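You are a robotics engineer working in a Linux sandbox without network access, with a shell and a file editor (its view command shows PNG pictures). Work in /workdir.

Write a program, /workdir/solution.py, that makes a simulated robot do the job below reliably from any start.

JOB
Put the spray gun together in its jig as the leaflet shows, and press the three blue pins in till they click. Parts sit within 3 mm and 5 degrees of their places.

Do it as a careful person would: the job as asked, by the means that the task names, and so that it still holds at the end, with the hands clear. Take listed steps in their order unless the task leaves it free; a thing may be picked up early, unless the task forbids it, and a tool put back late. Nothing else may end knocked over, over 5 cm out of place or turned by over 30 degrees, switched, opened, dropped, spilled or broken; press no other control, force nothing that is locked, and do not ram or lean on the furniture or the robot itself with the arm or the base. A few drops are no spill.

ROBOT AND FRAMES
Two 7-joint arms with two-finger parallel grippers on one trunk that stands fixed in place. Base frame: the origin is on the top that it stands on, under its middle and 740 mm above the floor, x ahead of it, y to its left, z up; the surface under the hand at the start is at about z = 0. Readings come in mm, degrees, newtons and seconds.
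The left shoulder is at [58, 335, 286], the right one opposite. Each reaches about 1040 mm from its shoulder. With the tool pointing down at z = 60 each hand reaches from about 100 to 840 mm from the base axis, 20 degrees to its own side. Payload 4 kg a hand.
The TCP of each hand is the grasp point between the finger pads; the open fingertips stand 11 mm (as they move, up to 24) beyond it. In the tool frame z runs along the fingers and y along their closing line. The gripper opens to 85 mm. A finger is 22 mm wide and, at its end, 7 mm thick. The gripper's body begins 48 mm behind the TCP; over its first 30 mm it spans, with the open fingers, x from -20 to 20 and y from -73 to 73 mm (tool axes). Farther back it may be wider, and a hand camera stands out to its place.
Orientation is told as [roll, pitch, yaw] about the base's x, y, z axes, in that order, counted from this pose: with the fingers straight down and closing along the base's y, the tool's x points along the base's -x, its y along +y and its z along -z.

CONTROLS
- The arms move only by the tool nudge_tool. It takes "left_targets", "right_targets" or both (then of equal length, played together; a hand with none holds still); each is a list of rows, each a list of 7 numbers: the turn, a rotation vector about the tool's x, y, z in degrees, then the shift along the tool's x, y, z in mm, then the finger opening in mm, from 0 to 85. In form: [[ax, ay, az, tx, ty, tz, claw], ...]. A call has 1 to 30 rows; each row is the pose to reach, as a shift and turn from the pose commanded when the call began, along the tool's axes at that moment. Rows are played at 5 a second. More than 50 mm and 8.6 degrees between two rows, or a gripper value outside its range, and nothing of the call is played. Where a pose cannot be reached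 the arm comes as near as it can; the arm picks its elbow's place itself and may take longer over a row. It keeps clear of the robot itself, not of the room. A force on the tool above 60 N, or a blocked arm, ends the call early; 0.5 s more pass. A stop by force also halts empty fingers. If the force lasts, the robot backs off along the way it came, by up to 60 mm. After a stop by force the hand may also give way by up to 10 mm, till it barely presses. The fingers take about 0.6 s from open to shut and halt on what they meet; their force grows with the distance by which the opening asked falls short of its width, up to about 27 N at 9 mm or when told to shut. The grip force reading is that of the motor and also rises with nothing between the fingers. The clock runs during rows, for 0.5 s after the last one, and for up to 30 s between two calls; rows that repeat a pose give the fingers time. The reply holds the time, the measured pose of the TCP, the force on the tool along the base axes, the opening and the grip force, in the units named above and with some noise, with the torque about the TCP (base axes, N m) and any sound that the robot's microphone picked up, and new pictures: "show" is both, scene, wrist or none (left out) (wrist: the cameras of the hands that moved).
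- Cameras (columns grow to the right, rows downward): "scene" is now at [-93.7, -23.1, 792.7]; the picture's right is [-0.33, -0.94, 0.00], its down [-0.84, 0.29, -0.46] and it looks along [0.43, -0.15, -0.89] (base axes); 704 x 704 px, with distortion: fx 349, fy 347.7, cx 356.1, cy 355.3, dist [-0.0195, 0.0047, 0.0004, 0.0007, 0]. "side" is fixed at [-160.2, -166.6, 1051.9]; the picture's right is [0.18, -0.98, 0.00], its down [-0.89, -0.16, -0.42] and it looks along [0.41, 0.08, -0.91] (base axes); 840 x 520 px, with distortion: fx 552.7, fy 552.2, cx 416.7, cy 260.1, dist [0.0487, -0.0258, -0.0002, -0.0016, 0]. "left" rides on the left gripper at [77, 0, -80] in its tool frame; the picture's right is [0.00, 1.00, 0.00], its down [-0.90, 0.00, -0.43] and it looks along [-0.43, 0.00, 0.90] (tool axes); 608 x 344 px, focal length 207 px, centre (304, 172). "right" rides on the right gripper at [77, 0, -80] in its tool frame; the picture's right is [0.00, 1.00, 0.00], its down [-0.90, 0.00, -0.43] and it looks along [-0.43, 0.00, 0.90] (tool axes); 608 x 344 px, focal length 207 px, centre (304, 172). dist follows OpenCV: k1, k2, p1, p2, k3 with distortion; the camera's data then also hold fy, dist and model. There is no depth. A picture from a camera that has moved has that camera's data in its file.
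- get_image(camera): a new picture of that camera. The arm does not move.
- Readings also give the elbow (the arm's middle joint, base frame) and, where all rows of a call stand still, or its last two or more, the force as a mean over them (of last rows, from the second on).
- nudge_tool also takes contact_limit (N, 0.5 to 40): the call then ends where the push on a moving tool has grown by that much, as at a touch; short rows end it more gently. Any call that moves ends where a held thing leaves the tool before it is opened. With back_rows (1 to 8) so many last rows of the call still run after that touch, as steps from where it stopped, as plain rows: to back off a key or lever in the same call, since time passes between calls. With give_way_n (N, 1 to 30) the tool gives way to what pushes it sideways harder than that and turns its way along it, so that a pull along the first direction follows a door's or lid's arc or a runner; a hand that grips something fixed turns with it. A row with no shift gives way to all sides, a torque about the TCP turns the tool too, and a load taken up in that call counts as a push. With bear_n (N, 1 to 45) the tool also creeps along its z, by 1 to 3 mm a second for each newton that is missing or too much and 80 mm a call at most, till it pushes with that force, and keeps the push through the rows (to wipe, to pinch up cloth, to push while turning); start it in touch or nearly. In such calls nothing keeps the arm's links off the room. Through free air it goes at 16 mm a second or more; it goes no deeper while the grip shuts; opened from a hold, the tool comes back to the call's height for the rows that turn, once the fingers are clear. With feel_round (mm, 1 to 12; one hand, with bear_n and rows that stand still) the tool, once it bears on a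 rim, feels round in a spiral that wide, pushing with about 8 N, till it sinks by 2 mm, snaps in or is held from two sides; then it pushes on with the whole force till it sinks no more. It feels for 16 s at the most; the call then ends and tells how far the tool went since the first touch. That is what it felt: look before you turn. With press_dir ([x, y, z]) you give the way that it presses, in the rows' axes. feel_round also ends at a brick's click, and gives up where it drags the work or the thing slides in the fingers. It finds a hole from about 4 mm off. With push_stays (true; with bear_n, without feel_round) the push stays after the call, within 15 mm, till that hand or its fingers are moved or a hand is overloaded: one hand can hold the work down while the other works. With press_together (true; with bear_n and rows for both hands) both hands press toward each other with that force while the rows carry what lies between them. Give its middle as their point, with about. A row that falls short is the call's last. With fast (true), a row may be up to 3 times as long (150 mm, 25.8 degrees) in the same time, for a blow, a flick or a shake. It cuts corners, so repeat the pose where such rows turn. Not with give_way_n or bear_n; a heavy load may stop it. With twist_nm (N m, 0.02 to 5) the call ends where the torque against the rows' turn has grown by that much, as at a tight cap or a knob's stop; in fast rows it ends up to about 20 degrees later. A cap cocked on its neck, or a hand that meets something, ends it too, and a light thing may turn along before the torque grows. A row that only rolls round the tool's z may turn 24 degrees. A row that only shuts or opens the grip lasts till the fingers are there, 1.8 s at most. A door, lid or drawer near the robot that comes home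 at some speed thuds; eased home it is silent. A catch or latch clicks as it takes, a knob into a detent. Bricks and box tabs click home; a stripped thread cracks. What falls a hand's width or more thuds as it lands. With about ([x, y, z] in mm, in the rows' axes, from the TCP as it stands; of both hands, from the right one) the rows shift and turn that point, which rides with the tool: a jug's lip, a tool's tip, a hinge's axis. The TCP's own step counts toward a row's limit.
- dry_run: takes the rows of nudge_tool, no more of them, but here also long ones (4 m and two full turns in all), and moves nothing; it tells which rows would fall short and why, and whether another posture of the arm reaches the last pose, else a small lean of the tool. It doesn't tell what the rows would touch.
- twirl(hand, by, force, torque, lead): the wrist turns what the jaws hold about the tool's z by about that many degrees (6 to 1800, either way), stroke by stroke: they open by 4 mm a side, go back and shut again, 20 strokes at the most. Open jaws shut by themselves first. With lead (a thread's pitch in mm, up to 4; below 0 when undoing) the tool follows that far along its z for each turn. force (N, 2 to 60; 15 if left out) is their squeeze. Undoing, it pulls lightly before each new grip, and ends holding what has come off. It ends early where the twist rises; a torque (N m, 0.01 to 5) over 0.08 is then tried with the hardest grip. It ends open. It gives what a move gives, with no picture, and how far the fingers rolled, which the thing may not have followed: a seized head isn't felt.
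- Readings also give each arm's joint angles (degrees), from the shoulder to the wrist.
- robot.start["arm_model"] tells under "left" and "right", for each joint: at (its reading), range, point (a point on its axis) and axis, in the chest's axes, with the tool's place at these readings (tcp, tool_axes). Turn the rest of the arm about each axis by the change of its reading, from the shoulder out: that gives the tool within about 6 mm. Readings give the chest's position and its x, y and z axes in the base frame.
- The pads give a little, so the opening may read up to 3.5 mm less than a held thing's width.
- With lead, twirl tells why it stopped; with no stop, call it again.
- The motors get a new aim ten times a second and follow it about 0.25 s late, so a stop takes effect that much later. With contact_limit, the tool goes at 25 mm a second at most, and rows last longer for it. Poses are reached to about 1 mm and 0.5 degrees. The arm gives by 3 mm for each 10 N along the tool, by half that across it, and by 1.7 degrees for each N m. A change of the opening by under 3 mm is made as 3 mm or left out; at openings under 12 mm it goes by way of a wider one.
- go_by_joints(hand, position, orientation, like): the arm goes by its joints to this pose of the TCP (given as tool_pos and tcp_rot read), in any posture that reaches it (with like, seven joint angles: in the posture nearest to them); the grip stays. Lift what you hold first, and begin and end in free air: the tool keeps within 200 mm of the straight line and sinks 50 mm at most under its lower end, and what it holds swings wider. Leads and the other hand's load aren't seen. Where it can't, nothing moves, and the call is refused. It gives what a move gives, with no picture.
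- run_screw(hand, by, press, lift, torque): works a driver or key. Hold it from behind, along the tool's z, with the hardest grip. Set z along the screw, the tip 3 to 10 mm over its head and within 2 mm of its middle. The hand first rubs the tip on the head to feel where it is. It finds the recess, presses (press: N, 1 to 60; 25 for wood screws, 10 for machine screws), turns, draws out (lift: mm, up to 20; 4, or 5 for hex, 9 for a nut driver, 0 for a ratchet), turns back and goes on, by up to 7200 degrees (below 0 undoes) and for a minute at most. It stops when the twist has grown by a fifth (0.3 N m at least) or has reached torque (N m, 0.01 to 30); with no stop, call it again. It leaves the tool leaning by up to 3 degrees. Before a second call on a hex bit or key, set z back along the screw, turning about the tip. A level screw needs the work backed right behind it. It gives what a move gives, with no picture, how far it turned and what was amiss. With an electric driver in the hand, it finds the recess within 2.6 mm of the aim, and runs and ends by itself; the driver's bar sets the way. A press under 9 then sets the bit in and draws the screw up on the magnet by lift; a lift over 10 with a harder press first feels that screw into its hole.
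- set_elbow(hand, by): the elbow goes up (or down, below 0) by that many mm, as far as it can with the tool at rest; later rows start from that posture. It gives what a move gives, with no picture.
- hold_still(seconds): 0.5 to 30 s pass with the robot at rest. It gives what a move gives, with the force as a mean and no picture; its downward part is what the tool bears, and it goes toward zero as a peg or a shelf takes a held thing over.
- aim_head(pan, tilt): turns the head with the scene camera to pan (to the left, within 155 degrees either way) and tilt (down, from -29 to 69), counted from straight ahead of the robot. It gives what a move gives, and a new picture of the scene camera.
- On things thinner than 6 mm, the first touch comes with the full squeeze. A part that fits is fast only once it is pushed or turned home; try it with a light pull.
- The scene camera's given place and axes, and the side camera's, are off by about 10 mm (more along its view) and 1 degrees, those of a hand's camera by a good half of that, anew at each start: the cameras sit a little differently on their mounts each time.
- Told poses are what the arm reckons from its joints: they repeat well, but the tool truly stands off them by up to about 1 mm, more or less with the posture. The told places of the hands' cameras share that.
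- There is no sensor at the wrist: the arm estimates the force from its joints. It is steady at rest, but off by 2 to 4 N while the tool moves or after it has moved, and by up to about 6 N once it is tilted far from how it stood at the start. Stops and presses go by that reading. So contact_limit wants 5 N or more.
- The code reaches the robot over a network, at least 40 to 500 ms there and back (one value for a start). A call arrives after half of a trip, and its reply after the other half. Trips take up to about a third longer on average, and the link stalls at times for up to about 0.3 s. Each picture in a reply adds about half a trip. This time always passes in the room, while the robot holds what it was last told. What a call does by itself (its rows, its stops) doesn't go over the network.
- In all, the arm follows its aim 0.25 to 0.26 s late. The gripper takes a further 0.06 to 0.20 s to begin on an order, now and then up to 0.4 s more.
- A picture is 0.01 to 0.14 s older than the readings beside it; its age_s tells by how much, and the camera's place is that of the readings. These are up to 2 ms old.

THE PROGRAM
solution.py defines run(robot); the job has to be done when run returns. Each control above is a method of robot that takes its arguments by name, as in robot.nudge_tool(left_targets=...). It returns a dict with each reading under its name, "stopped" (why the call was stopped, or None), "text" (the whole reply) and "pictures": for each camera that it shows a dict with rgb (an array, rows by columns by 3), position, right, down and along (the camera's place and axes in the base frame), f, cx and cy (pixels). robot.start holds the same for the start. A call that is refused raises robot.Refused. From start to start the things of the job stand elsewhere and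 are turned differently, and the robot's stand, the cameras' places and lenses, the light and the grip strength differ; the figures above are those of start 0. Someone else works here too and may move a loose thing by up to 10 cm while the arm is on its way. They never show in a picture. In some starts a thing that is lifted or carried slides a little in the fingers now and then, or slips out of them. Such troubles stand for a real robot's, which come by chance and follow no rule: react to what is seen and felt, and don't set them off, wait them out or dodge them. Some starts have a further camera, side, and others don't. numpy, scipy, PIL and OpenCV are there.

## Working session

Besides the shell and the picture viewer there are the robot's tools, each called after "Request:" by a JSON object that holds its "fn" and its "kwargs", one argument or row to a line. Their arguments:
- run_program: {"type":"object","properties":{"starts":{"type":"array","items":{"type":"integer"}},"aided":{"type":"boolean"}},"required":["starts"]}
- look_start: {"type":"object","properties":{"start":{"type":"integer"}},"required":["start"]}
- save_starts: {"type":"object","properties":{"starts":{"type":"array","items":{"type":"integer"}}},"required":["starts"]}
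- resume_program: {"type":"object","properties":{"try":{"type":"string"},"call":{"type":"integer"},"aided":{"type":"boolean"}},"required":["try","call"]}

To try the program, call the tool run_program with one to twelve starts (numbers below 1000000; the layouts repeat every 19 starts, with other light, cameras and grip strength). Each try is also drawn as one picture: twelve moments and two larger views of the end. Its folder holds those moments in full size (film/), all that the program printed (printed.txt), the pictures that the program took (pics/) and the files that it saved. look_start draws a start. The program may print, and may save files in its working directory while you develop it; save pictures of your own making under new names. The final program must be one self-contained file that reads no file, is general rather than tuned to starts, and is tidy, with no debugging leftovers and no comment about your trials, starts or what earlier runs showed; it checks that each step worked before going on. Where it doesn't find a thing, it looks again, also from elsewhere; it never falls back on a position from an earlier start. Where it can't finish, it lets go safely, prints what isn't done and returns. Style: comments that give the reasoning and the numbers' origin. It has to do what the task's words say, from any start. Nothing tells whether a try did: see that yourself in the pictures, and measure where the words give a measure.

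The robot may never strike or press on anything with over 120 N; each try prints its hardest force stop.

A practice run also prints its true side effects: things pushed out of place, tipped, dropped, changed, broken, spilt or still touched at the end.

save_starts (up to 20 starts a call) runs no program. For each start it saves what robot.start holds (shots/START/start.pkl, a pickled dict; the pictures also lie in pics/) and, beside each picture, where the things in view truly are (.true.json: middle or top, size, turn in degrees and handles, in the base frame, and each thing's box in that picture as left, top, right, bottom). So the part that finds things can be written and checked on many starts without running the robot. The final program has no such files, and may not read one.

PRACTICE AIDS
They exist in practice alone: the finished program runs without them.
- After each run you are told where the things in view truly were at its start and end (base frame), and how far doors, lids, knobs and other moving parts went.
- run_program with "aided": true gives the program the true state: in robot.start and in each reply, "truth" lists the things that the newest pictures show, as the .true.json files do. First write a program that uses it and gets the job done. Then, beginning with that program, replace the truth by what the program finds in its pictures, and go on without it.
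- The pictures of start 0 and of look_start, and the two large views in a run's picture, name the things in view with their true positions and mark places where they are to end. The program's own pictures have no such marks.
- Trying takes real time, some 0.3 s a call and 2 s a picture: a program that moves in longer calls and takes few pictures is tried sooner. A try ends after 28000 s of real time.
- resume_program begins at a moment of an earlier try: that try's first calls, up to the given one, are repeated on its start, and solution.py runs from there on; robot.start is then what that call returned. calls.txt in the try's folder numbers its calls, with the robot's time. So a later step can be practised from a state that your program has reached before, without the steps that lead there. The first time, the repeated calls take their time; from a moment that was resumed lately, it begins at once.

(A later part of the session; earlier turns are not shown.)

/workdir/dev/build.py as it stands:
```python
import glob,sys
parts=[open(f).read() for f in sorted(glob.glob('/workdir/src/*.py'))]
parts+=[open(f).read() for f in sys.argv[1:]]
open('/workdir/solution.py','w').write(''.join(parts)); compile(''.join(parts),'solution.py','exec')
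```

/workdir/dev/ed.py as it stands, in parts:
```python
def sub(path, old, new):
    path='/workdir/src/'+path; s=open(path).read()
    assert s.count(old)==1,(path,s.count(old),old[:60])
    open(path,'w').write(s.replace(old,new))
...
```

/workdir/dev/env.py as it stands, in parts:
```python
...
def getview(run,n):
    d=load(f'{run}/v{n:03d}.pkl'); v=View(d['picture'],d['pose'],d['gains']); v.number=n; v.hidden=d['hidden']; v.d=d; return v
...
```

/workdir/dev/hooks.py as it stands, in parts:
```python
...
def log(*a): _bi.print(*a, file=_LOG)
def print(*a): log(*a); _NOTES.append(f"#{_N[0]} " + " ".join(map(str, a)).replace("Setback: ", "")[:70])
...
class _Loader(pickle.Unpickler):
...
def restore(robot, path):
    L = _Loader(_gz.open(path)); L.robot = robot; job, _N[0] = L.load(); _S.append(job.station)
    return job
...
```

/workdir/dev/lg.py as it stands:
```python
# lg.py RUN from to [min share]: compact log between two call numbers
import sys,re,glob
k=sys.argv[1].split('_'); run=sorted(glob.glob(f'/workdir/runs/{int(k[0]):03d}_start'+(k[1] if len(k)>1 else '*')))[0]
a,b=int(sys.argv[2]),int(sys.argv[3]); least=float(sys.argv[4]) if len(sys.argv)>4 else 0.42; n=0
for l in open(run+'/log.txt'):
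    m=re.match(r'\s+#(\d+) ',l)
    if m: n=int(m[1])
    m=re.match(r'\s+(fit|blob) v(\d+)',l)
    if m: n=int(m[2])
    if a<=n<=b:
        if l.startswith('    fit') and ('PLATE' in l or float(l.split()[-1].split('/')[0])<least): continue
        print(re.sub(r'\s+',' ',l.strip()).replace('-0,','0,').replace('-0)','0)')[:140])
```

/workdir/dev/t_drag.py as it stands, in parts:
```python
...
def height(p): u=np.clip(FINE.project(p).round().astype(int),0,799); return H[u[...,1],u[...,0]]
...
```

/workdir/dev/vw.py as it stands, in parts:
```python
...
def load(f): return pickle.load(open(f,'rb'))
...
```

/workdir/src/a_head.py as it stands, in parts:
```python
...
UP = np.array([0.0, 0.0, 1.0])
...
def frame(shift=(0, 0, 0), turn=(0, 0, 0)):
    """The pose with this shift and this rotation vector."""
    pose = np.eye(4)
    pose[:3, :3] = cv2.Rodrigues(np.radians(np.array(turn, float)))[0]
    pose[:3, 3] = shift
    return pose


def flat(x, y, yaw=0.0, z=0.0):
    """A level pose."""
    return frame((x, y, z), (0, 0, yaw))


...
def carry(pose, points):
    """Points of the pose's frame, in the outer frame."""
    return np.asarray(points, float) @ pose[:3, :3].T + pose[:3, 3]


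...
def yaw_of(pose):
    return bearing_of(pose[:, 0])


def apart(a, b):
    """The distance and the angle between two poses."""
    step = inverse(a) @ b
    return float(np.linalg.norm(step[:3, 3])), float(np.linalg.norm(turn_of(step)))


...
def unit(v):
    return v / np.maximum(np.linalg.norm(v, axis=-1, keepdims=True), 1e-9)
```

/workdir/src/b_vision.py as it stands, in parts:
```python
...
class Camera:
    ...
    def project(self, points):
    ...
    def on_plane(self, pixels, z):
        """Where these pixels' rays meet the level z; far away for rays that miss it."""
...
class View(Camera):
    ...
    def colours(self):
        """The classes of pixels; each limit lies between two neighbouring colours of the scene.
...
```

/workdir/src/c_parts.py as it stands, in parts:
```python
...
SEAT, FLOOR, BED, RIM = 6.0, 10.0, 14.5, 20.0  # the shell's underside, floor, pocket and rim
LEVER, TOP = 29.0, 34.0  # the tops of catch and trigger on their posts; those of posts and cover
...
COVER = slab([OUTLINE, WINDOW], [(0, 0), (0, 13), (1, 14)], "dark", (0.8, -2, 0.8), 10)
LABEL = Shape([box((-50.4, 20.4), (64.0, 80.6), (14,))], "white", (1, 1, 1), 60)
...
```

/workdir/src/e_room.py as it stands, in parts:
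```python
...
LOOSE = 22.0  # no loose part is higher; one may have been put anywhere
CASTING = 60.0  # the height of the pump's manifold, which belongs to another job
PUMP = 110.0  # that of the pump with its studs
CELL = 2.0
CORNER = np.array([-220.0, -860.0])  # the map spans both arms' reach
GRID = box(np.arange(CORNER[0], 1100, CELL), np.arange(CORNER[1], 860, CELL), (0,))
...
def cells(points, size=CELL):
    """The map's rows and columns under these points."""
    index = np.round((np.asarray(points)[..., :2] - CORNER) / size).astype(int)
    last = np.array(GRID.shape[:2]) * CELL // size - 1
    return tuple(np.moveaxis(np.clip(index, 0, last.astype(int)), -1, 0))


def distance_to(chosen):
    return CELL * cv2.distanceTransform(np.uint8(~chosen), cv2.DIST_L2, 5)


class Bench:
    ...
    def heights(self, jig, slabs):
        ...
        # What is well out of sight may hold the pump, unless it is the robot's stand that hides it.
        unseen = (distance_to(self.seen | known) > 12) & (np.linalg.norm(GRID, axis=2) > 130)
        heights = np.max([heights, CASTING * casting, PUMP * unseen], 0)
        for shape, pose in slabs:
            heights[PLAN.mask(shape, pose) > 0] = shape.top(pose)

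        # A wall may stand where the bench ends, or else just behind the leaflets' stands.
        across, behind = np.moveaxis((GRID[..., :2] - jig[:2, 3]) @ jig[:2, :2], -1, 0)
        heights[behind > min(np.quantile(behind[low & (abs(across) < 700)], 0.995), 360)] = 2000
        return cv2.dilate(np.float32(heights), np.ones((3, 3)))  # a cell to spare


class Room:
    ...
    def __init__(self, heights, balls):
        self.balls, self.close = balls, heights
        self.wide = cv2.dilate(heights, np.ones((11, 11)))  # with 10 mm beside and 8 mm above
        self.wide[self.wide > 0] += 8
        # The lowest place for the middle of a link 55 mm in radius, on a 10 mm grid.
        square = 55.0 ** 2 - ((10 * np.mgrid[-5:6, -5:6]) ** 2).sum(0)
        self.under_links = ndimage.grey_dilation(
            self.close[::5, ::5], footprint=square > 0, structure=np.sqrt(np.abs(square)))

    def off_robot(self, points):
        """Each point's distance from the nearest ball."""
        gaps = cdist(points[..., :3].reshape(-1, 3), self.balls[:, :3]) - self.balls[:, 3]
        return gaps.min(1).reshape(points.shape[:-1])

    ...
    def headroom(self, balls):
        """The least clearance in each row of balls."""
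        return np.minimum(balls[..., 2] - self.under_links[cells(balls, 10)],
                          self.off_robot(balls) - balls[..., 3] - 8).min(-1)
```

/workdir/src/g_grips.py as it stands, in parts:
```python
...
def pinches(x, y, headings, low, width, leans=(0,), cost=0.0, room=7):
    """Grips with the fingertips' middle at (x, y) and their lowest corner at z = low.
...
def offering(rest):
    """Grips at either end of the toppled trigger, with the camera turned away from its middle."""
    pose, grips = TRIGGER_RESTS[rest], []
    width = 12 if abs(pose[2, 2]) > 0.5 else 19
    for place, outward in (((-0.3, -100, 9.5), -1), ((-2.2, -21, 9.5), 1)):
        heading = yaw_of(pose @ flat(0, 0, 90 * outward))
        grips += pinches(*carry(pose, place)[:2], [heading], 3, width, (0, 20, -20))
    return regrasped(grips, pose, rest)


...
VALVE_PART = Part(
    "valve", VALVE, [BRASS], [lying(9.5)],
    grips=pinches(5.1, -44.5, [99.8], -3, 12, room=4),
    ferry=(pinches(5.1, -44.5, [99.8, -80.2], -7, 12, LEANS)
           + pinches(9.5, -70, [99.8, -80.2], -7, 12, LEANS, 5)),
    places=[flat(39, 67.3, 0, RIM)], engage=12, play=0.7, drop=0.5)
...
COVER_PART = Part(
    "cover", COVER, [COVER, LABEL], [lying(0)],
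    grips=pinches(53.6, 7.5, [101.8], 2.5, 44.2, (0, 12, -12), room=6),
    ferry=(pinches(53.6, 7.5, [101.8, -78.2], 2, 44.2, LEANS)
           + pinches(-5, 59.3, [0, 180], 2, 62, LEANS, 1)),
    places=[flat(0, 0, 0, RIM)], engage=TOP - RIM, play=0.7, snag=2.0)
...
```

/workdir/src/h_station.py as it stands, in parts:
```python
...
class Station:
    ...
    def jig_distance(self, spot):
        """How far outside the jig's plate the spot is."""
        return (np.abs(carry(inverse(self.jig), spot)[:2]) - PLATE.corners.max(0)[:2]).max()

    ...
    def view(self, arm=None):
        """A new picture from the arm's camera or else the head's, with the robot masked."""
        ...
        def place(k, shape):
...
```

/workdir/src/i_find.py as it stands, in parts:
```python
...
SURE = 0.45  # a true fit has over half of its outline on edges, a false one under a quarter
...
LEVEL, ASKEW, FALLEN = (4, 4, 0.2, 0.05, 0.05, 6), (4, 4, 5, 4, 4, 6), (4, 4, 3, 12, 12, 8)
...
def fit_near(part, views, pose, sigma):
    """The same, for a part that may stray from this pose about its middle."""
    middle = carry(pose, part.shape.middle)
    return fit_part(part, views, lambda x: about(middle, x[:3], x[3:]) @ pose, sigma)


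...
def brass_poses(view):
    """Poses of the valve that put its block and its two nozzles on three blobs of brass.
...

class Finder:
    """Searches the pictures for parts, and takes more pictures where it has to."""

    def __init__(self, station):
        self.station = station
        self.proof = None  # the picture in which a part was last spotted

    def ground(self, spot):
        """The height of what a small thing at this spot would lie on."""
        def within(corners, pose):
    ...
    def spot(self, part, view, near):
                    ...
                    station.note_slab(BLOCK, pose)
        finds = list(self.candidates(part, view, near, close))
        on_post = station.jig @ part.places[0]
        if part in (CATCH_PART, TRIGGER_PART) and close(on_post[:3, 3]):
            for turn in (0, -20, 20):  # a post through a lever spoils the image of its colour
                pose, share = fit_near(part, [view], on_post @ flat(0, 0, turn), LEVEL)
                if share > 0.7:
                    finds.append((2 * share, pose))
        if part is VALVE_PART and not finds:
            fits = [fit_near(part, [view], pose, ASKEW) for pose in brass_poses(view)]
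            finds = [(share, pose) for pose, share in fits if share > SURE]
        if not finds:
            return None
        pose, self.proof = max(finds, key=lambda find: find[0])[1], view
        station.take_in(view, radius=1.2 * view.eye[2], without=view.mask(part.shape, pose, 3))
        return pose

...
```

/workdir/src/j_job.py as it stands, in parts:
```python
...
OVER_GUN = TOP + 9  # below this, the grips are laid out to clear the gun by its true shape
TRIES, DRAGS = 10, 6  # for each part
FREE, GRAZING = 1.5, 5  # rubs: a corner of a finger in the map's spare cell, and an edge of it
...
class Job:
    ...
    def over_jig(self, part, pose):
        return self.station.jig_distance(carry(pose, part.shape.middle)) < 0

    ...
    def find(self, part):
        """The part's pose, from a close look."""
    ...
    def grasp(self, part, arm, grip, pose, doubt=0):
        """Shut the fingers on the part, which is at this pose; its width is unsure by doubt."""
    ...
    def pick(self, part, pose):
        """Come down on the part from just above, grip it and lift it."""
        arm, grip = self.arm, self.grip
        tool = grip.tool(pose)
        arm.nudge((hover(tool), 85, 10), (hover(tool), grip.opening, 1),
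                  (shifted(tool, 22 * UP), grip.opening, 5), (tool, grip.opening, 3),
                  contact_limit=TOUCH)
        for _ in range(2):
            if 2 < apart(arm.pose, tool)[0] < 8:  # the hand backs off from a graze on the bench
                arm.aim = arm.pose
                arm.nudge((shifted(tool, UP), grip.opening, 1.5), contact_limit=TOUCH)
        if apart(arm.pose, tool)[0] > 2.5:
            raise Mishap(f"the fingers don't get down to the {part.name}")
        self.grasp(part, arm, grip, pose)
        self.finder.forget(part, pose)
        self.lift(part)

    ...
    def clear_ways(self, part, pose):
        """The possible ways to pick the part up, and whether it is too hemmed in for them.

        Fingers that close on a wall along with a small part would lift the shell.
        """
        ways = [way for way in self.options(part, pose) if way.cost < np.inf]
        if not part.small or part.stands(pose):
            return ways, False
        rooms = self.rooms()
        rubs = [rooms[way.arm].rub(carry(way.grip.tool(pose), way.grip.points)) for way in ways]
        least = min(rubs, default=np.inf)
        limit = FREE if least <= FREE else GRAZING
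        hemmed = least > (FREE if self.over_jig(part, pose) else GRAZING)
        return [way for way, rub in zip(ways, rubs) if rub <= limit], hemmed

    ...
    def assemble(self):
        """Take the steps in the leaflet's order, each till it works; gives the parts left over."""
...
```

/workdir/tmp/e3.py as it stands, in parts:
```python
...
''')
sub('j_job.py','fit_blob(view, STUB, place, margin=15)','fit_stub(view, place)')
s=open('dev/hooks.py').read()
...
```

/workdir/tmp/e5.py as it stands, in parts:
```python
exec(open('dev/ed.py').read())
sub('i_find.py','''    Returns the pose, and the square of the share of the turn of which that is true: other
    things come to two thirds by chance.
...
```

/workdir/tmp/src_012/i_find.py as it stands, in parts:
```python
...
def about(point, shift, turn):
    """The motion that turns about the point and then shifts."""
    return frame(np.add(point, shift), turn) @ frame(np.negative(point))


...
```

View /workdir/tmp/a.png

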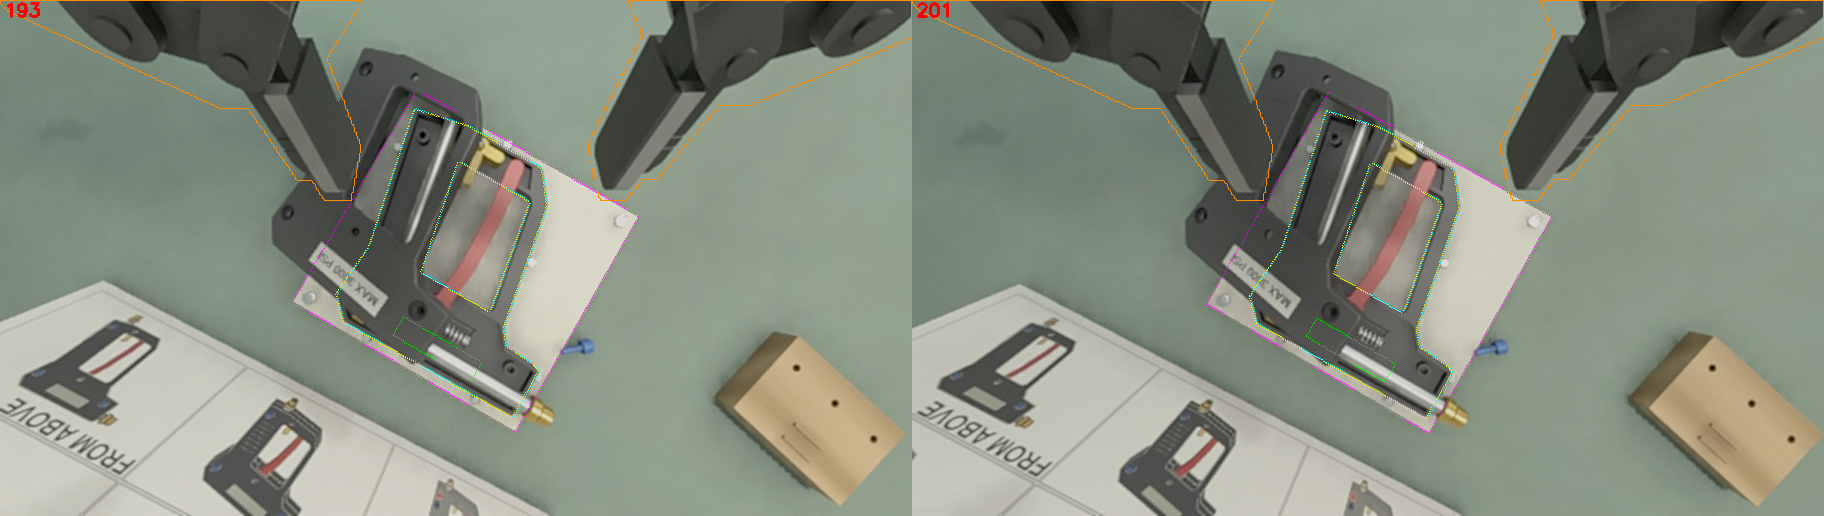

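```bash
cd /workdir && cp -r src tmp/src_030 && cat > tmp/e.py <<'E'
exec(open('dev/ed.py').read())
sub('i_find.py','''class Finder:
''','''def label_poses(view, jig):
    """Poses of the cover that put its label on a strip with dark all round it.

    These find it where it lies across the shell, which is as dark.  It then slopes away from
    the jig, by up to 20 degrees.  The strip's length, with its rim, tells how far off it is.
    """
    for contour in cv2.findContours(np.uint8(view.colours["dark"]), cv2.RETR_LIST, 2)[0]:
        corners = np.float32(view.on_plane(contour[:, 0], TOP)[:, :2])
        centre, sides, angle = cv2.minAreaRect(corners)
        if 58 < max(sides) < 88 and 13 < min(sides) < 24:
            centre = view.eye + ((*centre, TOP) - view.eye) * (LABEL.size + 1) / max(sides)
            for turn, tilt in itertools.product((0, 180), (0, 8, 16)):
                heading = angle + 90 * np.argmax(sides) + turn
                pose = frame(centre, heading * UP) @ frame(-LABEL.middle)
                hinge = unit(np.cross(UP, carry(pose, COVER.middle) - jig[:3, 3]))
                yield about(centre, 0, tilt * hinge) @ pose


class Finder:
''')
E
python3 tmp/e.py; sed -i 's/cv2.RETR_LIST, 2)\[0\]:/cv2.RETR_LIST, 1)[0]:/' src/i_find.py; cat > tmp/q.py <<'E'
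exec(open('dev/env.py').read())
import re
# all views in which the cover truly lies (unheld) over/near the jig and is not seated
n=0
for run in sorted(glob.glob('runs/0[123]*_start*')):
    if not os.path.exists(run+'/log.txt'): continue
    L=open(run+'/log.txt').read()
    if 'DROP cove' not in L and 'cover slipped' not in L and 'held thing left' not in L: continue
    for f in sorted(glob.glob(run+'/v*.pkl')):
        d=load(f)
        if d.get('tool') is None or d.get('load') is not None or not d.get('truth') or d.get('mount') is None: continue
        T=[t for t in d['truth'] if t['name']=='gun cover']
        if not T: continue
        t=T[0]; c=np.array(t['centre'])
        if c[2]<9 or c[2]>60 or np.linalg.norm(c[:2]-d['jig'][:2,3])<4 or d['tool'][2,3]<110: continue
        v=getview(run,int(f[-7:-4]))
        if np.linalg.norm(v.project(c[None])[0]-v.size/2)>120: continue
        fits=[fit_near(COVER_PART,[v],p,ASKEW) for p in label_poses(v,d['jig'])]
        s=' '.join(f'{x[1]:.2f}' for x in fits)
        if fits:
            p,sh=max(fits,key=lambda x:x[1]); m=carry(p,COVER.middle)
            print(run[5:],f[-7:-4],c,t['yaw'],t.get('tilt'),'err',(m-c).round(1),round(np.degrees(np.arccos(p[2,2])),1),'|',s)
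        else: print(run[5:],f[-7:-4],c,t['yaw'],t.get('tilt'),'none')
E
python3 tmp/q.py | head -60
```

```text
019_start2 194 [ 385. -252.   23.] -148.0 9 err [-0.6 -0.7 -0.2] 8.8 | 0.27 0.27 0.18 0.71 0.71 0.70
019_start2 196 [ 385. -252.   23.] -148.0 9 err [-0.9 -0.3  0.3] 8.8 | 0.09 0.09 0.09 0.15 0.16 0.11 0.24 0.23 0.22 0.65 0.65 0.65
019_start4 193 [ 363. -157.   35.] -93.0 5 err [ 0.3  0.6 -0.2] 5.4 | 0.24 0.24 0.20 0.62 0.62 0.62
019_start4 195 [ 363. -157.   35.] -93.0 5 err [ 0.5  0.5 -0.4] 5.4 | 0.24 0.21 0.17 0.63 0.63 0.36
030_start69 193 [427. -46.  31.] 175.0 17 err [-0.4 -0.9 -0.8] 17.1 | 0.69 0.69 0.69 0.15 0.16 0.12
030_start69 195 [427. -46.  31.] 175.0 17 err [ 0.  -1.2 -0.2] 17.3 | 0.68 0.33 0.33 0.20 0.18 0.17
030_start69 201 [427. -46.  31.] 175.0 17 err [-0.5 -1.2 -0.8] 17.0 | 0.69 0.69 0.69 0.13 0.15 0.13
030_start69 203 [427. -46.  31.] 175.0 17 err [-0.4 -1.  -0.6] 17.2 | 0.68 0.68 0.68 0.14 0.16 0.15
030_start69 213 [425. -44.  30.] 175.0 17 err [-0.4 -0.7 -0.5] 16.5 | 0.65 0.64 0.56 0.13 0.17 0.16 0.18 0.19 0.21 0.11 0.14 0.13
030_start69 215 [425. -44.  30.] 175.0 17 err [-1.3 -1.7 -3.5] 15.2 | 0.38 0.50 0.39 0.18 0.17 0.14 0.16 0.17 0.19 0.13 0.12 0.11
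030_start69 219 [425. -44.  30.] 175.0 17 err [-0.7 -0.6 -0.5] 16.7 | 0.67 0.40 0.34 0.12 0.13 0.13
030_start69 221 [425. -44.  30.] 175.0 17 none
030_start69 232 [425. -44.  30.] 175.0 17 err [-1.3 -0.6 -0.5] 16.5 | 0.01 0.01 0.01 0.08 0.09 0.03 0.64 0.64 0.47 0.13 0.17 0.16 0.16 0.17 0.20 0.14 0.14 0.13
030_start69 234 [425. -44.  30.] 175.0 17 err [-1.4 -1.4 -3.8] 15.4 | 0.35 0.47 0.47 0.13 0.17 0.14 0.16 0.15 0.18 0.12 0.15 0.14
030_start69 238 [425. -44.  30.] 175.0 17 err [  0.1 -12.9 -42. ] 33.2 | 0.33 0.34 0.35 0.12 0.11 0.13
030_start69 240 [425. -44.  30.] 175.0 17 none
030_start70 290 [ 262. -208.   36.] -93.0 7 err [ 0.9 -0.4 -1.1] 6.9 | 0.24 0.23 0.19 0.64 0.63 0.63
030_start70 292 [ 262. -208.   36.] -93.0 7 err [ 0.7 -0.4 -1. ] 6.8 | 0.23 0.22 0.16 0.63 0.63 0.39
030_start71 284 [139. -61.  12.] -120.0 3 err [ 0.4 -0.2  0.3] 3.1 | 0.21 0.21 0.18 0.74 0.73 0.74 0.00 0.00 0.00 0.00 0.00 0.00
```

```bash
cd /workdir && cat > tmp/e.py <<'E'
exec(open('dev/ed.py').read())
sub('i_find.py','''    for contour in cv2.findContours(np.uint8(view.colours["dark"]), cv2.RETR_LIST, 1)[0]:
        corners = np.float32(view.on_plane(contour[:, 0], TOP)[:, :2])
        centre, sides, angle = cv2.minAreaRect(corners)
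''','''    rims, _ = cv2.findContours(np.uint8(view.colours["dark"]), cv2.RETR_LIST, cv2.CHAIN_APPROX_NONE)
    for rim in rims:
        centre, sides, angle = cv2.minAreaRect(np.float32(view.on_plane(rim[:, 0], TOP)[:, :2]))
''')
sub('i_find.py','''    the jig, by up to 20 degrees.  The strip's length, with its rim, tells how far off it is.
''','''    the jig, by up to 20 degrees.  The strip's length, with its rim, tells how far away it is.
''')
sub('i_find.py','''        if part is VALVE_PART and not finds:
            fits = [fit_near(part, [view], pose, ASKEW) for pose in brass_poses(view)]
            finds = [(share, pose) for pose, share in fits if share > SURE]
''','''        marked = brass_poses(view) if part is VALVE_PART and not finds else ()
        if part is COVER_PART:  # the shell has the same outline, 14 mm under the cover's place
            finds = [find for find in finds if apart(find[1], station.jig)[0] > RIM - 5]
            marked = label_poses(view, station.jig) if station.jig_distance(near) < 100 else ()
        for pose in marked:
            pose, share = fit_near(part, [view], pose, ASKEW)
            if share > SURE:
                finds.append((2 * share, pose))
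''')
sub('g_grips.py','''    for place, outward in (((-0.3, -100, 9.5), -1), ((-2.2, -21, 9.5), 1)):
        heading = yaw_of(pose @ flat(0, 0, 90 * outward))
        grips += pinches(*carry(pose, place)[:2], [heading], 3, width, (0, 20, -20))
''','''    for end in (flat(0.3, -100, 277.4, 9.5), flat(-2.2, -21, 84, 9.5)):  # along the blade there
        grips += pinches(*(pose @ end)[:2, 3], [yaw_of(pose @ end)], 3, width, (0, 20, -20))
''')
sub('e_room.py','''PUMP = 110.0  # that of the pump with its studs
''','''PUMP = 110.0  # that of the pump with its studs
WALL = 2000.0  # higher than an arm reaches
''')
sub('e_room.py','''0.995), 360)] = 2000''','''0.995), 360)] = WALL''')
sub('e_room.py','''        self.balls, self.close = balls, heights
''','''        self.balls, self.close, self.to_wall = balls, heights, distance_to(heights == WALL)
''')
sub('e_room.py','''        """The least clearance in each row of balls."""
        return np.minimum(balls[..., 2] - self.under_links[cells(balls, 10)],
                          self.off_robot(balls) - balls[..., 3] - 8).min(-1)
''','''        """The least clearance in each row of balls.

        Sideways, toward a wall, the elbow's housing stands out 25 mm beyond its ball.
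        """
        aside = np.minimum(self.off_robot(balls) - 8, self.to_wall[cells(balls)] - 25)
        return np.minimum(balls[..., 2] - self.under_links[cells(balls, 10)],
                          aside - balls[..., 3]).min(-1)
''')
E
python3 tmp/e.py; python3 - <<'E'
import numpy as np
B=[(0, 14), (0, 0), (-4, -37.5), (-2.2, -81.4), (2.7, -119.2)]
print(np.interp(100,[81.4,119.2],[-2.2,2.7]), np.interp(21,[0,37.5],[0,-4]))
E
python3 dev/lg.py 30_67 95 175 2 | grep -v "^#.* go \|^#.* nu " | head -70
```

```text
0.21111111111111036 -2.24
Setback: DROP spri.
===== spring at call 98
blob v100 coil (411.7,-179.1,19.2|[ 0. 0. -30.2]) moved [-8.4 -0.6] 0.3
sits spring False
options (419.8,-178.7,5.5|[0. 0. 0.]) 120 rD0:0.5 rD1:0.5 lD0:8.2 lD1:8.2 rub 89.7
blob v102 coil (403.9,-169.2,15.5|[ -0. -0. -90.]) moved [-2.8 -0.2] 0.7
options (403.9,-169.2,15.5|[ -0. -0. -90.]) 0 rF76:37.5 rF81:37.5 rF13:40.3 rF48:40.3 rub 9.9
TRUTH trigger spring [406, -168, 15, -91, 60]
TRUTH trigger spring [405, -163, 16, -92, 62]
DRAG spring
dragged from (403.9,-169.2,15.5|[ -0. -0. -90.]) to (409.9,-141.2,15.5|[ -0. -0. -90.])
options (409.9,-141.2,15.5|[ -0. -0. -90.]) 120 rD1:1.6 rD0:1.6 lD1:8.8 lD0:8.8 rub 15.9
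blob v111 coil (352.4,-36.4,5.5|[ -0. -0. -126.]) moved [ 3.5 -4.1] 0.08
blob v111 coil (403.3,-161.9,15.5|[ -0. -0. -90.]) moved [-0.2 0.6] 0.77
options (403.3,-161.9,15.5|[ -0. -0. -90.]) 0 lF86:37.3 lF89:37.5 lF90:38.9 lF93:39.1 rub 4.2
TRUTH trigger spring [404, -163, 15, -92, 60]
TRUTH trigger spring [405, -173, 15, -91, 60]
TRUTH trigger spring [404, -176, 15, -92, 60]
DRAG spring
dragged from (403.3,-161.9,15.5|[ -0. -0. -90.]) to (403.3,-175.9,15.5|[ -0. -0. -90.])
options (403.3,-175.9,15.5|[ -0. -0. -90.]) 120 rD1:5.0 rD0:9.8 lD0:12.5 lD1:12.5 rub 27.3
blob v118 coil (403.6,-176.0,15.5|[ -0. -0. -90.]) moved [-0.2 -0.9] 0.7
options (403.6,-176.0,15.5|[ -0. -0. -90.]) 0 rF80:41.9 rF77:43.6 rF94:47.3 rF42:50.1 rub 10.0
TRUTH trigger spring [405, -166, 15, -92, 60]
DRAG spring
dragged from (403.6,-176.0,15.5|[ -0. -0. -90.]) to (403.6,-162.0,15.5|[ -0. -0. -90.])
options (403.6,-162.0,15.5|[ -0. -0. -90.]) 120 rD1:6.8 rD0:10.4 lD0:14.2 lD1:14.2 rub 36.5
blob v126 coil (367.7,-31.7,5.5|[ 0. 0. 111.]) moved [-2.4 -8.4] 0.13
blob v126 coil (404.1,-165.4,15.5|[ -0. -0. -90.]) moved [-0.8 0.2] 0.62
options (404.1,-165.4,15.5|[ -0. -0. -90.]) 0 lF86:36.4 lF89:36.6 lF82:39.5 lF85:39.7 rub 1.9
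TRUTH trigger spring [404, -162, 15, -91, 60]
DRAG spring
dragged from (404.1,-165.4,15.5|[ -0. -0. -90.]) to (410.1,-151.4,15.5|[ -0. -0. -90.])
options (410.1,-151.4,15.5|[ -0. -0. -90.]) 120 rD1:6.3 rD0:8.5 lD0:13.6 lD1:13.6 rub 14.9
blob v135 coil (354.7,-35.7,5.5|[ -0. -0. -124.5]) moved [ 3.6 -4.1] 0.09
blob v135 coil (403.3,-162.9,15.5|[ -0. -0. -90.]) moved [-0.2 -1.3] 0.75
options (403.3,-162.9,15.5|[ -0. -0. -90.]) 0 lF86:40.7 lF89:40.9 rF52:46.0 lF82:46.1 rub 3.4
TRUTH trigger spring [405, -173, 15, -91, 61]
DRAG spring
dragged from (403.3,-162.9,15.5|[ -0. -0. -90.]) to (403.3,-176.9,15.5|[ -0. -0. -90.])
options (403.3,-176.9,15.5|[ -0. -0. -90.]) 120 rD1:8.8 rD0:13.6 lD0:16.3 lD1:16.3 rub 27.3
blob v144 coil (404.5,-174.8,15.5|[ -0. -0. -90.]) moved [-2.2 -0.9] 0.64
options (404.5,-174.8,15.5|[ -0. -0. -90.]) 0 rF80:50.7 rF77:52.4 rF94:54.1 rF42:59.1 rub 12.5
TRUTH trigger spring [405, -174, 15, -91, 58]
TRUTH trigger spring [405, -172, 15, -91, 60]
DRAG spring
dragged from (404.5,-174.8,15.5|[ -0. -0. -90.]) to (404.5,-160.8,15.5|[ -0. -0. -90.])
options (404.5,-160.8,15.5|[ -0. -0. -90.]) 120 rD0:18.3 lD0:19.7 lD1:19.7 rD1:19.8 rub 42.3
blob v152 coil (372.4,-31.2,5.5|[ 0. 0. 102.]) moved [-3.2 -7.8] 0.14
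blob v152 coil (405.0,-171.7,15.5|[ 0. 0. -88.5]) moved [-1.8 0.5] 0.62
options (405.0,-171.7,15.5|[ 0. 0. -88.5]) 0 rF94:50.0 rF76:50.3 rF81:52.0 lF76:53.9 rub 5.7
Setback: no hand can take the spring as it lies.
===== spring at call 152
blob v154 coil (412.1,-178.4,19.1|[ 0. 0. -24.3]) moved [-8.1 -1. ] 0.33
sits spring False
options (405.0,-171.7,15.5|[ 0. 0. -88.5]) 120 rD1:19.2 rD0:19.7 lD0:20.0 lD1:20.0 rub 27.0
blob v156 coil (404.6,-172.9,15.5|[ 0. 0. -88.5]) moved [-1.2 -1.3] 0.59
blob v156 coil (404.7,-172.8,15.5|[ 0. 0. -88.5]) moved [-1.2 -1.3] 0.59
options (404.6,-172.9,15.5|[ 0. 0. -88.5]) 0 rF94:50.0 rF80:54.2 rF77:54.7 rF76:57.3 rub 5.8
Setback: no hand can take the spring as it lies.
===== spring at call 156
blob v158 coil (411.4,-179.1,19.3|[ 0. 0. -27.2]) moved [-8.6 -1.5] 0.35
sits spring False
options (404.6,-172.9,15.5|[ 0. 0. -88.5]) 120 rD1:18.9 rD0:19.7 lD1:19.9 lD0:19.9 rub 31.2
blob v160 coil (404.8,-172.8,15.5|[ 0. 0. -88.5]) moved [-1.7 -0.6] 0.61
options (404.8,-172.8,15.5|[ 0. 0. -88.5]) 0 rF94:49.8 rF80:52.5 rF77:53.0 rF76:55.6 rub 5.7
Setback: no hand can take the spring as it lies.
===== spring at call 160
blob v162 coil (411.4,-179.1,18.8|[ 0. 0. -27.2]) moved [-8.6 -1.5] 0.32
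sits spring False
```

```bash
cd /workdir && cat > tmp/e.py <<'E'
exec(open('dev/ed.py').read())
sub('j_job.py','''        hemmed = least > (FREE if self.over_jig(part, pose) else GRAZING)
''','''        # In the shell a graze is put up with only where two drags have found no better place.
        wary = self.over_jig(part, pose) and self.drags[part] < 2
        hemmed = least > (FREE if wary else GRAZING)
''')
sub('j_job.py','TRIES, DRAGS = 10, 6','TRIES, DRAGS = 10, 10')
E
python3 tmp/e.py; cat dev/res.py; grep -n "=====\|Setback" runs/030_start66/log.txt | head -12; python3 - <<'E'
import re
for f in ['a_head','b_vision','c_parts','d_body','e_room','f_arm','g_grips','h_station','i_find','j_job']:
    for i,l in enumerate(open(f'/workdir/src/{f}.py')):
        if len(l)>101: print(f,i+1,len(l))
E
```

```text
def run(robot):
    job = restore(robot, '/workdir/runs/022_start35/ck56.pkl.gz'); job.station.heights = None
    left = job.assemble()
    _bi.print(' | '.join(_NOTES)[-1200:], [p.name for p in left], f"[{_S[0].reply['time_s']:.0f}s]")
1:===== safety catch at call 0
40:Setback: DROP safe.
43:===== safety catch at call 41
90:Setback: the fingers don't get down to the safety catch.
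92:===== safety catch at call 62
180:===== trigger at call 104
208:Setback: DROP trig.
211:===== trigger at call 117
331:Setback: the fingers didn't close on the trigger.
345:===== trigger at call 166
384:Setback: the other hand met something on its way to the trigger.
394:===== trigger at call 191
```

```bash
cd /workdir && cat > dev/res.py <<'E'

_CKS = ['030_start66/ck117', '030_start67/ck98', '030_start69/ck191']
def run(robot):
    best = None
    for c in _CKS:
        L = _Loader(_gz.open(f'/workdir/runs/{c}.pkl.gz')); L.robot = robot; j, _ = L.load()
        d = sum(np.abs(np.subtract(j.station.reply[k], robot.start[k])).sum() for k in ('left_tool_pos', 'right_tool_pos') if k in robot.start)
        best = min(best or (1e9,), (d, c))
    job = restore(robot, f'/workdir/runs/{best[1]}.pkl.gz'); job.station.heights = None
    left = job.assemble()
    _bi.print(best, ' | '.join(_NOTES)[-1200:], [p.name for p in left], f"[{_S[0].reply['time_s']:.0f}s]")
E
python3 dev/build.py dev/hooks.py dev/res.py
```

```text
(no output)
```

Request:
{"fn": "resume_program", "kwargs": {
  "try": "030_start69",
  "call": 191,
  "aided": true
}}

```text
start 69: the program ran to its end; ended at 1617 s after 367 calls; force stops 0; side effects: sg pin0 on the floor; picture: runs/031_start69/film.png
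truly, at the start (base frame, mm): safety catch middle [622.0, 123.0, 10.0], turned -6.0 degrees; trigger middle [791.0, 228.0, 10.0], turned 121.0 degrees; gun valve middle [745.0, -77.0, 10.0], turned -180.0 degrees; gun cover middle [209.0, 59.0, 7.0], turned -157.0 degrees; trigger spring middle [797.0, -57.0, 25.0], turned 167.0 degrees; push pin middle [712.0, 146.0, 6.0], turned 131.0 degrees; push pin middle [617.0, -83.0, 7.0], turned -30.0 degrees; push pin middle [716.0, -264.0, 6.0], turned -115.0 degrees; leaflet middle [465.0, -318.0, 133.0], turned -177.0 degrees; gun shell middle [501.0, -64.0, 20.0], turned -180.0 degrees
truly, at the end (base frame, mm): safety catch middle [474.0, 2.0, 19.0], turned 179.0 degrees; trigger middle [502.0, -54.0, 20.0], turned 179.0 degrees; gun valve middle [523.0, -49.0, 20.0], turned -180.0 degrees; gun cover middle [501.0, -65.0, 27.0], turned -180.0 degrees; trigger spring middle [522.0, -121.0, 20.0], turned 0.0 degrees; push pin middle [763.0, 354.0, -726.0], turned -64.0 degrees; push pin middle [439.0, -129.0, 26.0], turned 160.0 degrees; push pin middle [575.0, -123.0, 25.0], turned 176.0 degrees
(np.float64(0.9000000000000412), '030_start69/ck191') #199 the fingers didn't close on the cover. | #210 the cover slipped out of the fingers. | #221 the fingers didn't close on the cover. | #264 DRAG pin 1 | #274 stopped (right hand): the held thing left the tool. | #310 DRAG pin 2 | #415 the pin 3 isn't to be seen. | #485 the pin 3 isn't to be seen. | #555 the pin 3 isn't to be seen. ['pin 3'] [1617s]
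```

Request:
{"fn": "resume_program", "kwargs": {
  "try": "030_start66",
  "call": 117,
  "aided": true
}}

```text
start 66: the program ran to its end; ended at 851 s after 206 calls; force stops 0; side effects: none; picture: runs/032_start66/film.png
truly, at the start (base frame, mm): safety catch middle [146.0, -152.0, 10.0], turned 37.0 degrees; trigger middle [296.0, -15.0, 10.0], turned -97.0 degrees; gun valve middle [377.0, -5.0, 10.0], turned -90.0 degrees; gun cover middle [228.0, -461.0, 7.0], turned 86.0 degrees; trigger spring middle [370.0, 94.0, 25.0], turned -81.0 degrees; push pin middle [173.0, -51.0, 6.0], turned 41.0 degrees; push pin middle [140.0, 121.0, 6.0], turned 151.0 degrees; push pin middle [211.0, -177.0, 6.0], turned 175.0 degrees; leaflet middle [605.0, -297.0, 133.0], turned -87.0 degrees; pump manifold middle [440.0, 280.0, 28.0], turned -90.0 degrees; parts block middle [348.0, 90.0, 11.0], turned -81.0 degrees; gun shell middle [364.0, -249.0, 20.0], turned -90.0 degrees; plunger seal middle [340.0, 227.0, 5.0], turned -90.0 degrees; plunger seal middle [340.0, 291.0, 5.0], turned -90.0 degrees; brass ring middle [270.0, 227.0, 5.0], turned -90.0 degrees; brass ring middle [270.0, 291.0, 5.0], turned -90.0 degrees
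truly, at the end (base frame, mm): safety catch middle [298.0, -276.0, 19.0], turned -91.0 degrees; trigger middle [354.0, -248.0, 20.0], turned -90.0 degrees; gun valve middle [349.0, -227.0, 20.0], turned -91.0 degrees; gun cover middle [364.0, -248.0, 27.0], turned -90.0 degrees; trigger spring middle [420.0, -228.0, 20.0], turned -90.0 degrees; push pin middle [428.0, -311.0, 25.0], turned -143.0 degrees; push pin middle [298.0, -326.0, 25.0], turned 68.0 degrees; push pin middle [423.0, -175.0, 25.0], turned -89.0 degrees; gun shell middle [364.0, -248.0, 20.0], turned -90.0 degrees; leaflet middle [605.0, -297.0, 133.0], turned -87.0 degrees; parts block middle [347.0, 90.0, 11.0], turned -80.0 degrees
(np.float64(1.799999999999912), '030_start66/ck117') #133 the other hand met something on its way to the trigger. | #211 the valve doesn't seem to sit right. [] [851s]
```

Request:
{"fn": "resume_program", "kwargs": {
  "try": "030_start67",
  "call": 98,
  "aided": true
}}

```text
start 67: the program ran to its end; ended at 732 s after 159 calls; force stops 0; side effects: none; picture: runs/033_start67/film.png
truly, at the start (base frame, mm): safety catch middle [392.0, 200.0, 10.0], turned -9.0 degrees; trigger middle [159.0, -68.0, 10.0], turned -46.0 degrees; gun valve middle [373.0, 37.0, 10.0], turned -92.0 degrees; gun cover middle [326.0, -462.0, 7.0], turned -158.0 degrees; trigger spring middle [410.0, 73.0, 25.0], turned -109.0 degrees; push pin middle [93.0, 57.0, 6.0], turned 153.0 degrees; push pin middle [214.0, 219.0, 6.0], turned 30.0 degrees; push pin middle [499.0, -112.0, 6.0], turned -65.0 degrees; leaflet middle [629.0, -200.0, 133.0], turned -90.0 degrees; pump manifold middle [440.0, 330.0, 28.0], turned -90.0 degrees; gun shell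 middle [364.0, -199.0, 20.0], turned -90.0 degrees; plunger seal middle [340.0, 277.0, 5.0], turned -90.0 degrees; plunger seal middle [340.0, 341.0, 5.0], turned -90.0 degrees; brass ring middle [270.0, 277.0, 5.0], turned -90.0 degrees; parts block middle [389.0, 80.0, 11.0], turned -109.0 degrees; brass ring middle [270.0, 341.0, 5.0], turned -90.0 degrees
truly, at the end (base frame, mm): safety catch middle [298.0, -226.0, 19.0], turned -90.0 degrees; trigger middle [355.0, -198.0, 20.0], turned -91.0 degrees; gun valve middle [373.0, 37.0, 10.0], turned -92.0 degrees; gun cover middle [326.0, -462.0, 7.0], turned -158.0 degrees; trigger spring middle [406.0, -167.0, 15.0], turned -90.0 degrees; push pin middle [93.0, 57.0, 6.0], turned 153.0 degrees; push pin middle [214.0, 219.0, 6.0], turned 30.0 degrees; push pin middle [499.0, -112.0, 6.0], turned -65.0 degrees; gun shell middle [365.0, -199.0, 20.0], turned -90.0 degrees; leaflet middle [629.0, -200.0, 133.0], turned -90.0 degrees; parts block middle [389.0, 80.0, 11.0], turned -109.0 degrees
(np.float64(0.6999999999999602), '030_start67/ck98') #108 DRAG spring | #118 DRAG spring | #125 DRAG spring | #134 DRAG spring | #157 the fingers don't get down to the spring. | #167 DRAG spring | #174 DRAG spring | #180 the fingers don't get down to the spring. | #190 the fingers don't get down to the spring. | #199 the fingers don't get down to the spring. | #209 the fingers don't get down to the spring. | #218 the fingers don't get down to the spring. | #228 the fingers don't get down to the spring. | #237 the fingers don't get down to the spring. | #247 the fingers don't get down to the spring. | #256 the fingers don't get down to the spring. ['spring', 'valve', 'cover', 'pin 1', 'pin 2', 'pin 3'] [732s]
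```

```bash
cd /workdir && python3 dev/lg.py 33_67 134 200 2 | grep -v "^#.* go \|blob\|sits" | head -60; python3 dev/lg.py 31_69 191 232 2 | grep -v "^#.* go \|blob\|sits" | head -50; ls runs/033_start67/v1[45]*
```

```text
#134 355s r nu (408.3,-154.5,87.0|-45,0,0) gap 85.1 F[2, 1, 1]
DRAG spring
dragged from (404.6,-169.3,15.5|[ -0. -0. -90.]) to (404.6,-155.3,15.5|[ -0. -0. -90.])
options (404.6,-155.3,15.5|[ -0. -0. -90.]) 120 rD1:9.1 rD0:12.2 lD0:16.4 lD1:16.4 rub 36.1
options (405.6,-159.2,15.5|[ -0. -0. -91.5]) 0 lF86:45.5 lF89:45.7 lF82:47.0 lF85:47.2 rub 5.0
#155 433s l nu (401.0,-159.2,44.4|179,0,40) gap 32.9 F[0, 1, -1] TOUCH
#156 435s l nu (400.6,-159.5,44.3|178,0,40) gap 32.9 F[0, 1, 0] TOUCH
#157 437s l nu (400.5,-159.5,44.3|179,0,40) gap 32.9 F[0, 1, -1] TOUCH
Setback: the fingers don't get down to the spring.
#158 440s l nu (389.0,-159.6,85.1|178,0,40) gap 85.1 F[2, 2, -1]
===== spring at call 158
options (405.6,-159.2,15.5|[ -0. -0. -91.5]) 120 lD1:11.6 lD0:11.6 rD1:12.4 rD0:15.7 rub 38.3
options (406.7,-161.0,15.5|[ -0. -0. -90.]) 0 lF89:44.2 lF85:48.4 lF93:48.6 lF86:49.5 rub 5.4
#164 454s l nu (410.7,-160.9,85.5|225,0,0) gap 0.0 F[2, 0, -2]
#165 459s l nu (411.0,-161.0,44.1|225,0,0) gap 0.0 F[3, 2, 1] TOUCH
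#166 461s l nu (412.6,-173.8,44.0|225,0,0) gap 0.0 F[0, 6, 7]
TRUTH trigger spring [406, -167, 16, -90, 60]
#167 464s l nu (410.9,-175.2,84.2|225,0,0) gap 85.1 F[2, 0, -2]
DRAG spring
dragged from (406.7,-161.0,15.5|[ -0. -0. -90.]) to (406.7,-175.0,15.5|[ -0. -0. -90.])
options (406.7,-175.0,15.5|[ -0. -0. -90.]) 120 lD1:13.7 lD0:13.7 rD1:14.1 rD0:18.2 rub 28.3
options (407.1,-168.9,15.5|[ 0. 0. -87.]) 0 lF76:46.4 lF81:49.6 rF76:50.8 rF81:52.6 rub 8.7
#171 478s l nu (407.1,-168.6,85.4|93,0,0) gap 0.0 F[2, 2, 0]
#172 483s l nu (407.3,-169.0,43.8|93,0,0) gap 0.0 F[1, 2, 6]
TRUTH trigger spring [406, -168, 15, -90, 58]
#173 486s l nu (405.8,-158.1,43.7|93,0,1) gap 0.0 F[2, -3, 5]
TRUTH trigger spring [406, -166, 15, -89, 60]
#174 489s l nu (406.3,-155.3,84.2|93,0,0) gap 84.7 F[2, 0, -1]
DRAG spring
dragged from (407.1,-168.9,15.5|[ 0. 0. -87.]) to (406.4,-155.0,15.5|[ 0. 0. -87.])
options (406.4,-155.0,15.5|[ 0. 0. -87.]) 120 lD1:16.7 rD1:17.7 rD0:20.4 lD0:21.7 rub 33.1
options (408.0,-166.6,15.5|[ 0. 0. -88.5]) 0 lF89:41.2 lF85:42.0 lF86:45.4 lF93:45.8 rub 2.6
#180 505s l nu (403.5,-167.1,47.0|2,0,-40) gap 32.6 F[1, 0, 0] TOUCH
Setback: the fingers don't get down to the spring.
#181 508s l nu (392.0,-166.6,88.0|1,0,-40) gap 85.1 F[2, 1, -1]
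===== spring at call 181
options (408.0,-166.6,15.5|[ 0. 0. -88.5]) 120 lD1:16.9 rD1:17.6 lD0:20.8 rD0:21.7 rub 29.4
options (408.0,-166.1,15.5|[ 0. 0. -88.5]) 0 lF86:48.9 lF82:49.2 lF85:50.4 lF89:50.5 rub 2.7
#190 535s l nu (403.8,-166.6,47.0|182,0,40) gap 31.4 F[1, 2, 0] TOUCH
Setback: the fingers don't get down to the spring.
#191 538s l nu (391.8,-166.3,87.7|182,0,40) gap 84.7 F[2, 1, -2]
===== spring at call 191
options (408.0,-166.1,15.5|[ 0. 0. -88.5]) 120 lD1:17.0 rD1:17.7 lD0:20.9 rD0:21.8 rub 38.4
options (406.9,-166.8,15.5|[ 0. 0. -87.]) 0 lF89:53.6 lF93:55.7 lF85:56.6 lF86:57.5 rub 3.1
#199 560s l nu (403.1,-168.2,46.7|3,-1,-40) gap 31.8 F[1, 3, 0] TOUCH
Setback: the fingers don't get down to the spring.
#200 563s l nu (391.3,-168.3,86.9|3,-1,-40) gap 85.1 F[1, 3, -2]
===== spring at call 200
options (459.3,-48.4,0.0|[0. 0. 0.]) 120 rF3:14.2 rF8:14.2 rF13:15.2 rF18:15.2 rub 47.3
options (430.4,-47.7,24.7|[-26.1 -2.1 172.8]) 0 rF8:14.4 rF3:14.4 rF13:15.8 rF18:15.8 rub 0.3
#198 528s r nu (378.1,-48.4,31.8|-83,0,-2) gap 58.4 F[2, 2, 1]
#199 530s r nu (378.1,-48.3,32.1|-83,0,-2) gap 46.5 F[1, 2, 1]
TRUTH gun cover [429, -46, 32, 175, 17]
Setback: the fingers didn't close on the cover.
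#200 531s r nu (378.1,-48.3,32.1|-83,0,-2) gap 52.5 F[1, 2, 1]
#201 534s r nu (377.6,-48.0,77.0|-83,0,-2) gap 85.1 F[0, 2, 2]
===== cover at call 201
options (430.6,-46.5,24.9|[-26.2 -2.2 172.9]) 120 rF13:14.6 rF18:14.6 rF14:16.5 rF20:16.5 rub 0.6
options (432.2,-47.0,24.9|[-26.6 -2.2 172.8]) 0 rF13:16.0 rF18:16.0 rF3:17.4 rF20:17.6 rub 0.7
#208 550s r nu (425.6,-106.0,43.1|-4,0,-17) gap 76.6 F[0, 2, 1]
#209 552s r nu (425.5,-105.9,43.2|-4,0,-17) gap 62.0 F[0, 2, 1]
#210 554s r nu (425.9,-105.4,95.9|-5,0,-17) gap 0.0 F[0, 1, 1] stopped in row 7 (right hand): the held thing left the tool; the commanded po
TRUTH gun cover [426, -44, 31, 174, 17]
Setback: the cover slipped out of the fingers.
#211 555s r nu (426.1,-105.3,96.0|-5,0,-17) gap 5.9 F[1, 1, 1]
#212 558s r nu (420.7,-105.2,140.0|-5,0,-17) gap 85.1 F[2, 1, 0]
===== cover at call 212
options (427.8,-45.8,0.0|[0. 0. 0.]) 120 rF3:14.1 rF8:14.1 rF13:15.1 rF18:15.1 rub 83.6
options (428.9,-45.2,23.8|[-25.2 -2.5 172. ]) 0 rF3:17.0 rF18:18.3 rF4:18.5 rF5:18.7 rub 0.3
#220 576s r nu (377.1,-46.0,32.1|96,0,1) gap 58.4 F[1, 1, 2]
#221 578s r nu (376.9,-46.0,32.1|96,0,1) gap 46.5 F[1, 1, 2]
TRUTH gun cover [428, -44, 31, 174, 17]
Setback: the fingers didn't close on the cover.
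#222 580s r nu (376.9,-46.0,32.1|96,0,1) gap 52.5 F[2, 1, 2]
#223 582s r nu (376.5,-45.9,76.3|96,0,1) gap 85.1 F[1, 2, 1]
===== cover at call 223
options (429.2,-44.9,24.3|[-25.3 -2.6 172. ]) 120 rF18:17.3 rF20:19.3 rF19:19.8 lF13:20.7 rub 0.5
options (431.1,-44.4,24.8|[-25.9 -2.5 172.1]) 0 rF18:18.5 rF20:20.0 rF19:20.6 lF13:21.9 rub 0.6
#231 609s r nu (424.0,-103.4,42.8|174,0,17) gap 76.6 F[-1, 2, 2]
#232 611s r nu (423.8,-103.3,43.0|174,0,17) gap 62.0 F[-1, 1, 2]
runs/033_start67/v141.pkl
runs/033_start67/v143.pkl
runs/033_start67/v145.pkl
runs/033_start67/v147.pkl
runs/033_start67/v148.pkl
runs/033_start67/v154.pkl
```

```bash
cd /workdir && cat > tmp/e.py <<'E'
exec(open('dev/ed.py').read())
sub('j_job.py','''        self.grasp(part, arm, grip, pose)
        self.finder.forget''','''        # A part that lies aslant is wider between the pads, by that share of its height.
        self.grasp(part, arm, grip, pose, LOOSE * abs((pose @ grip.pose)[2, 1]))
        self.finder.forget''')
E
python3 tmp/e.py; python3 dev/build.py dev/hooks.py
```

```text
(no output)
```

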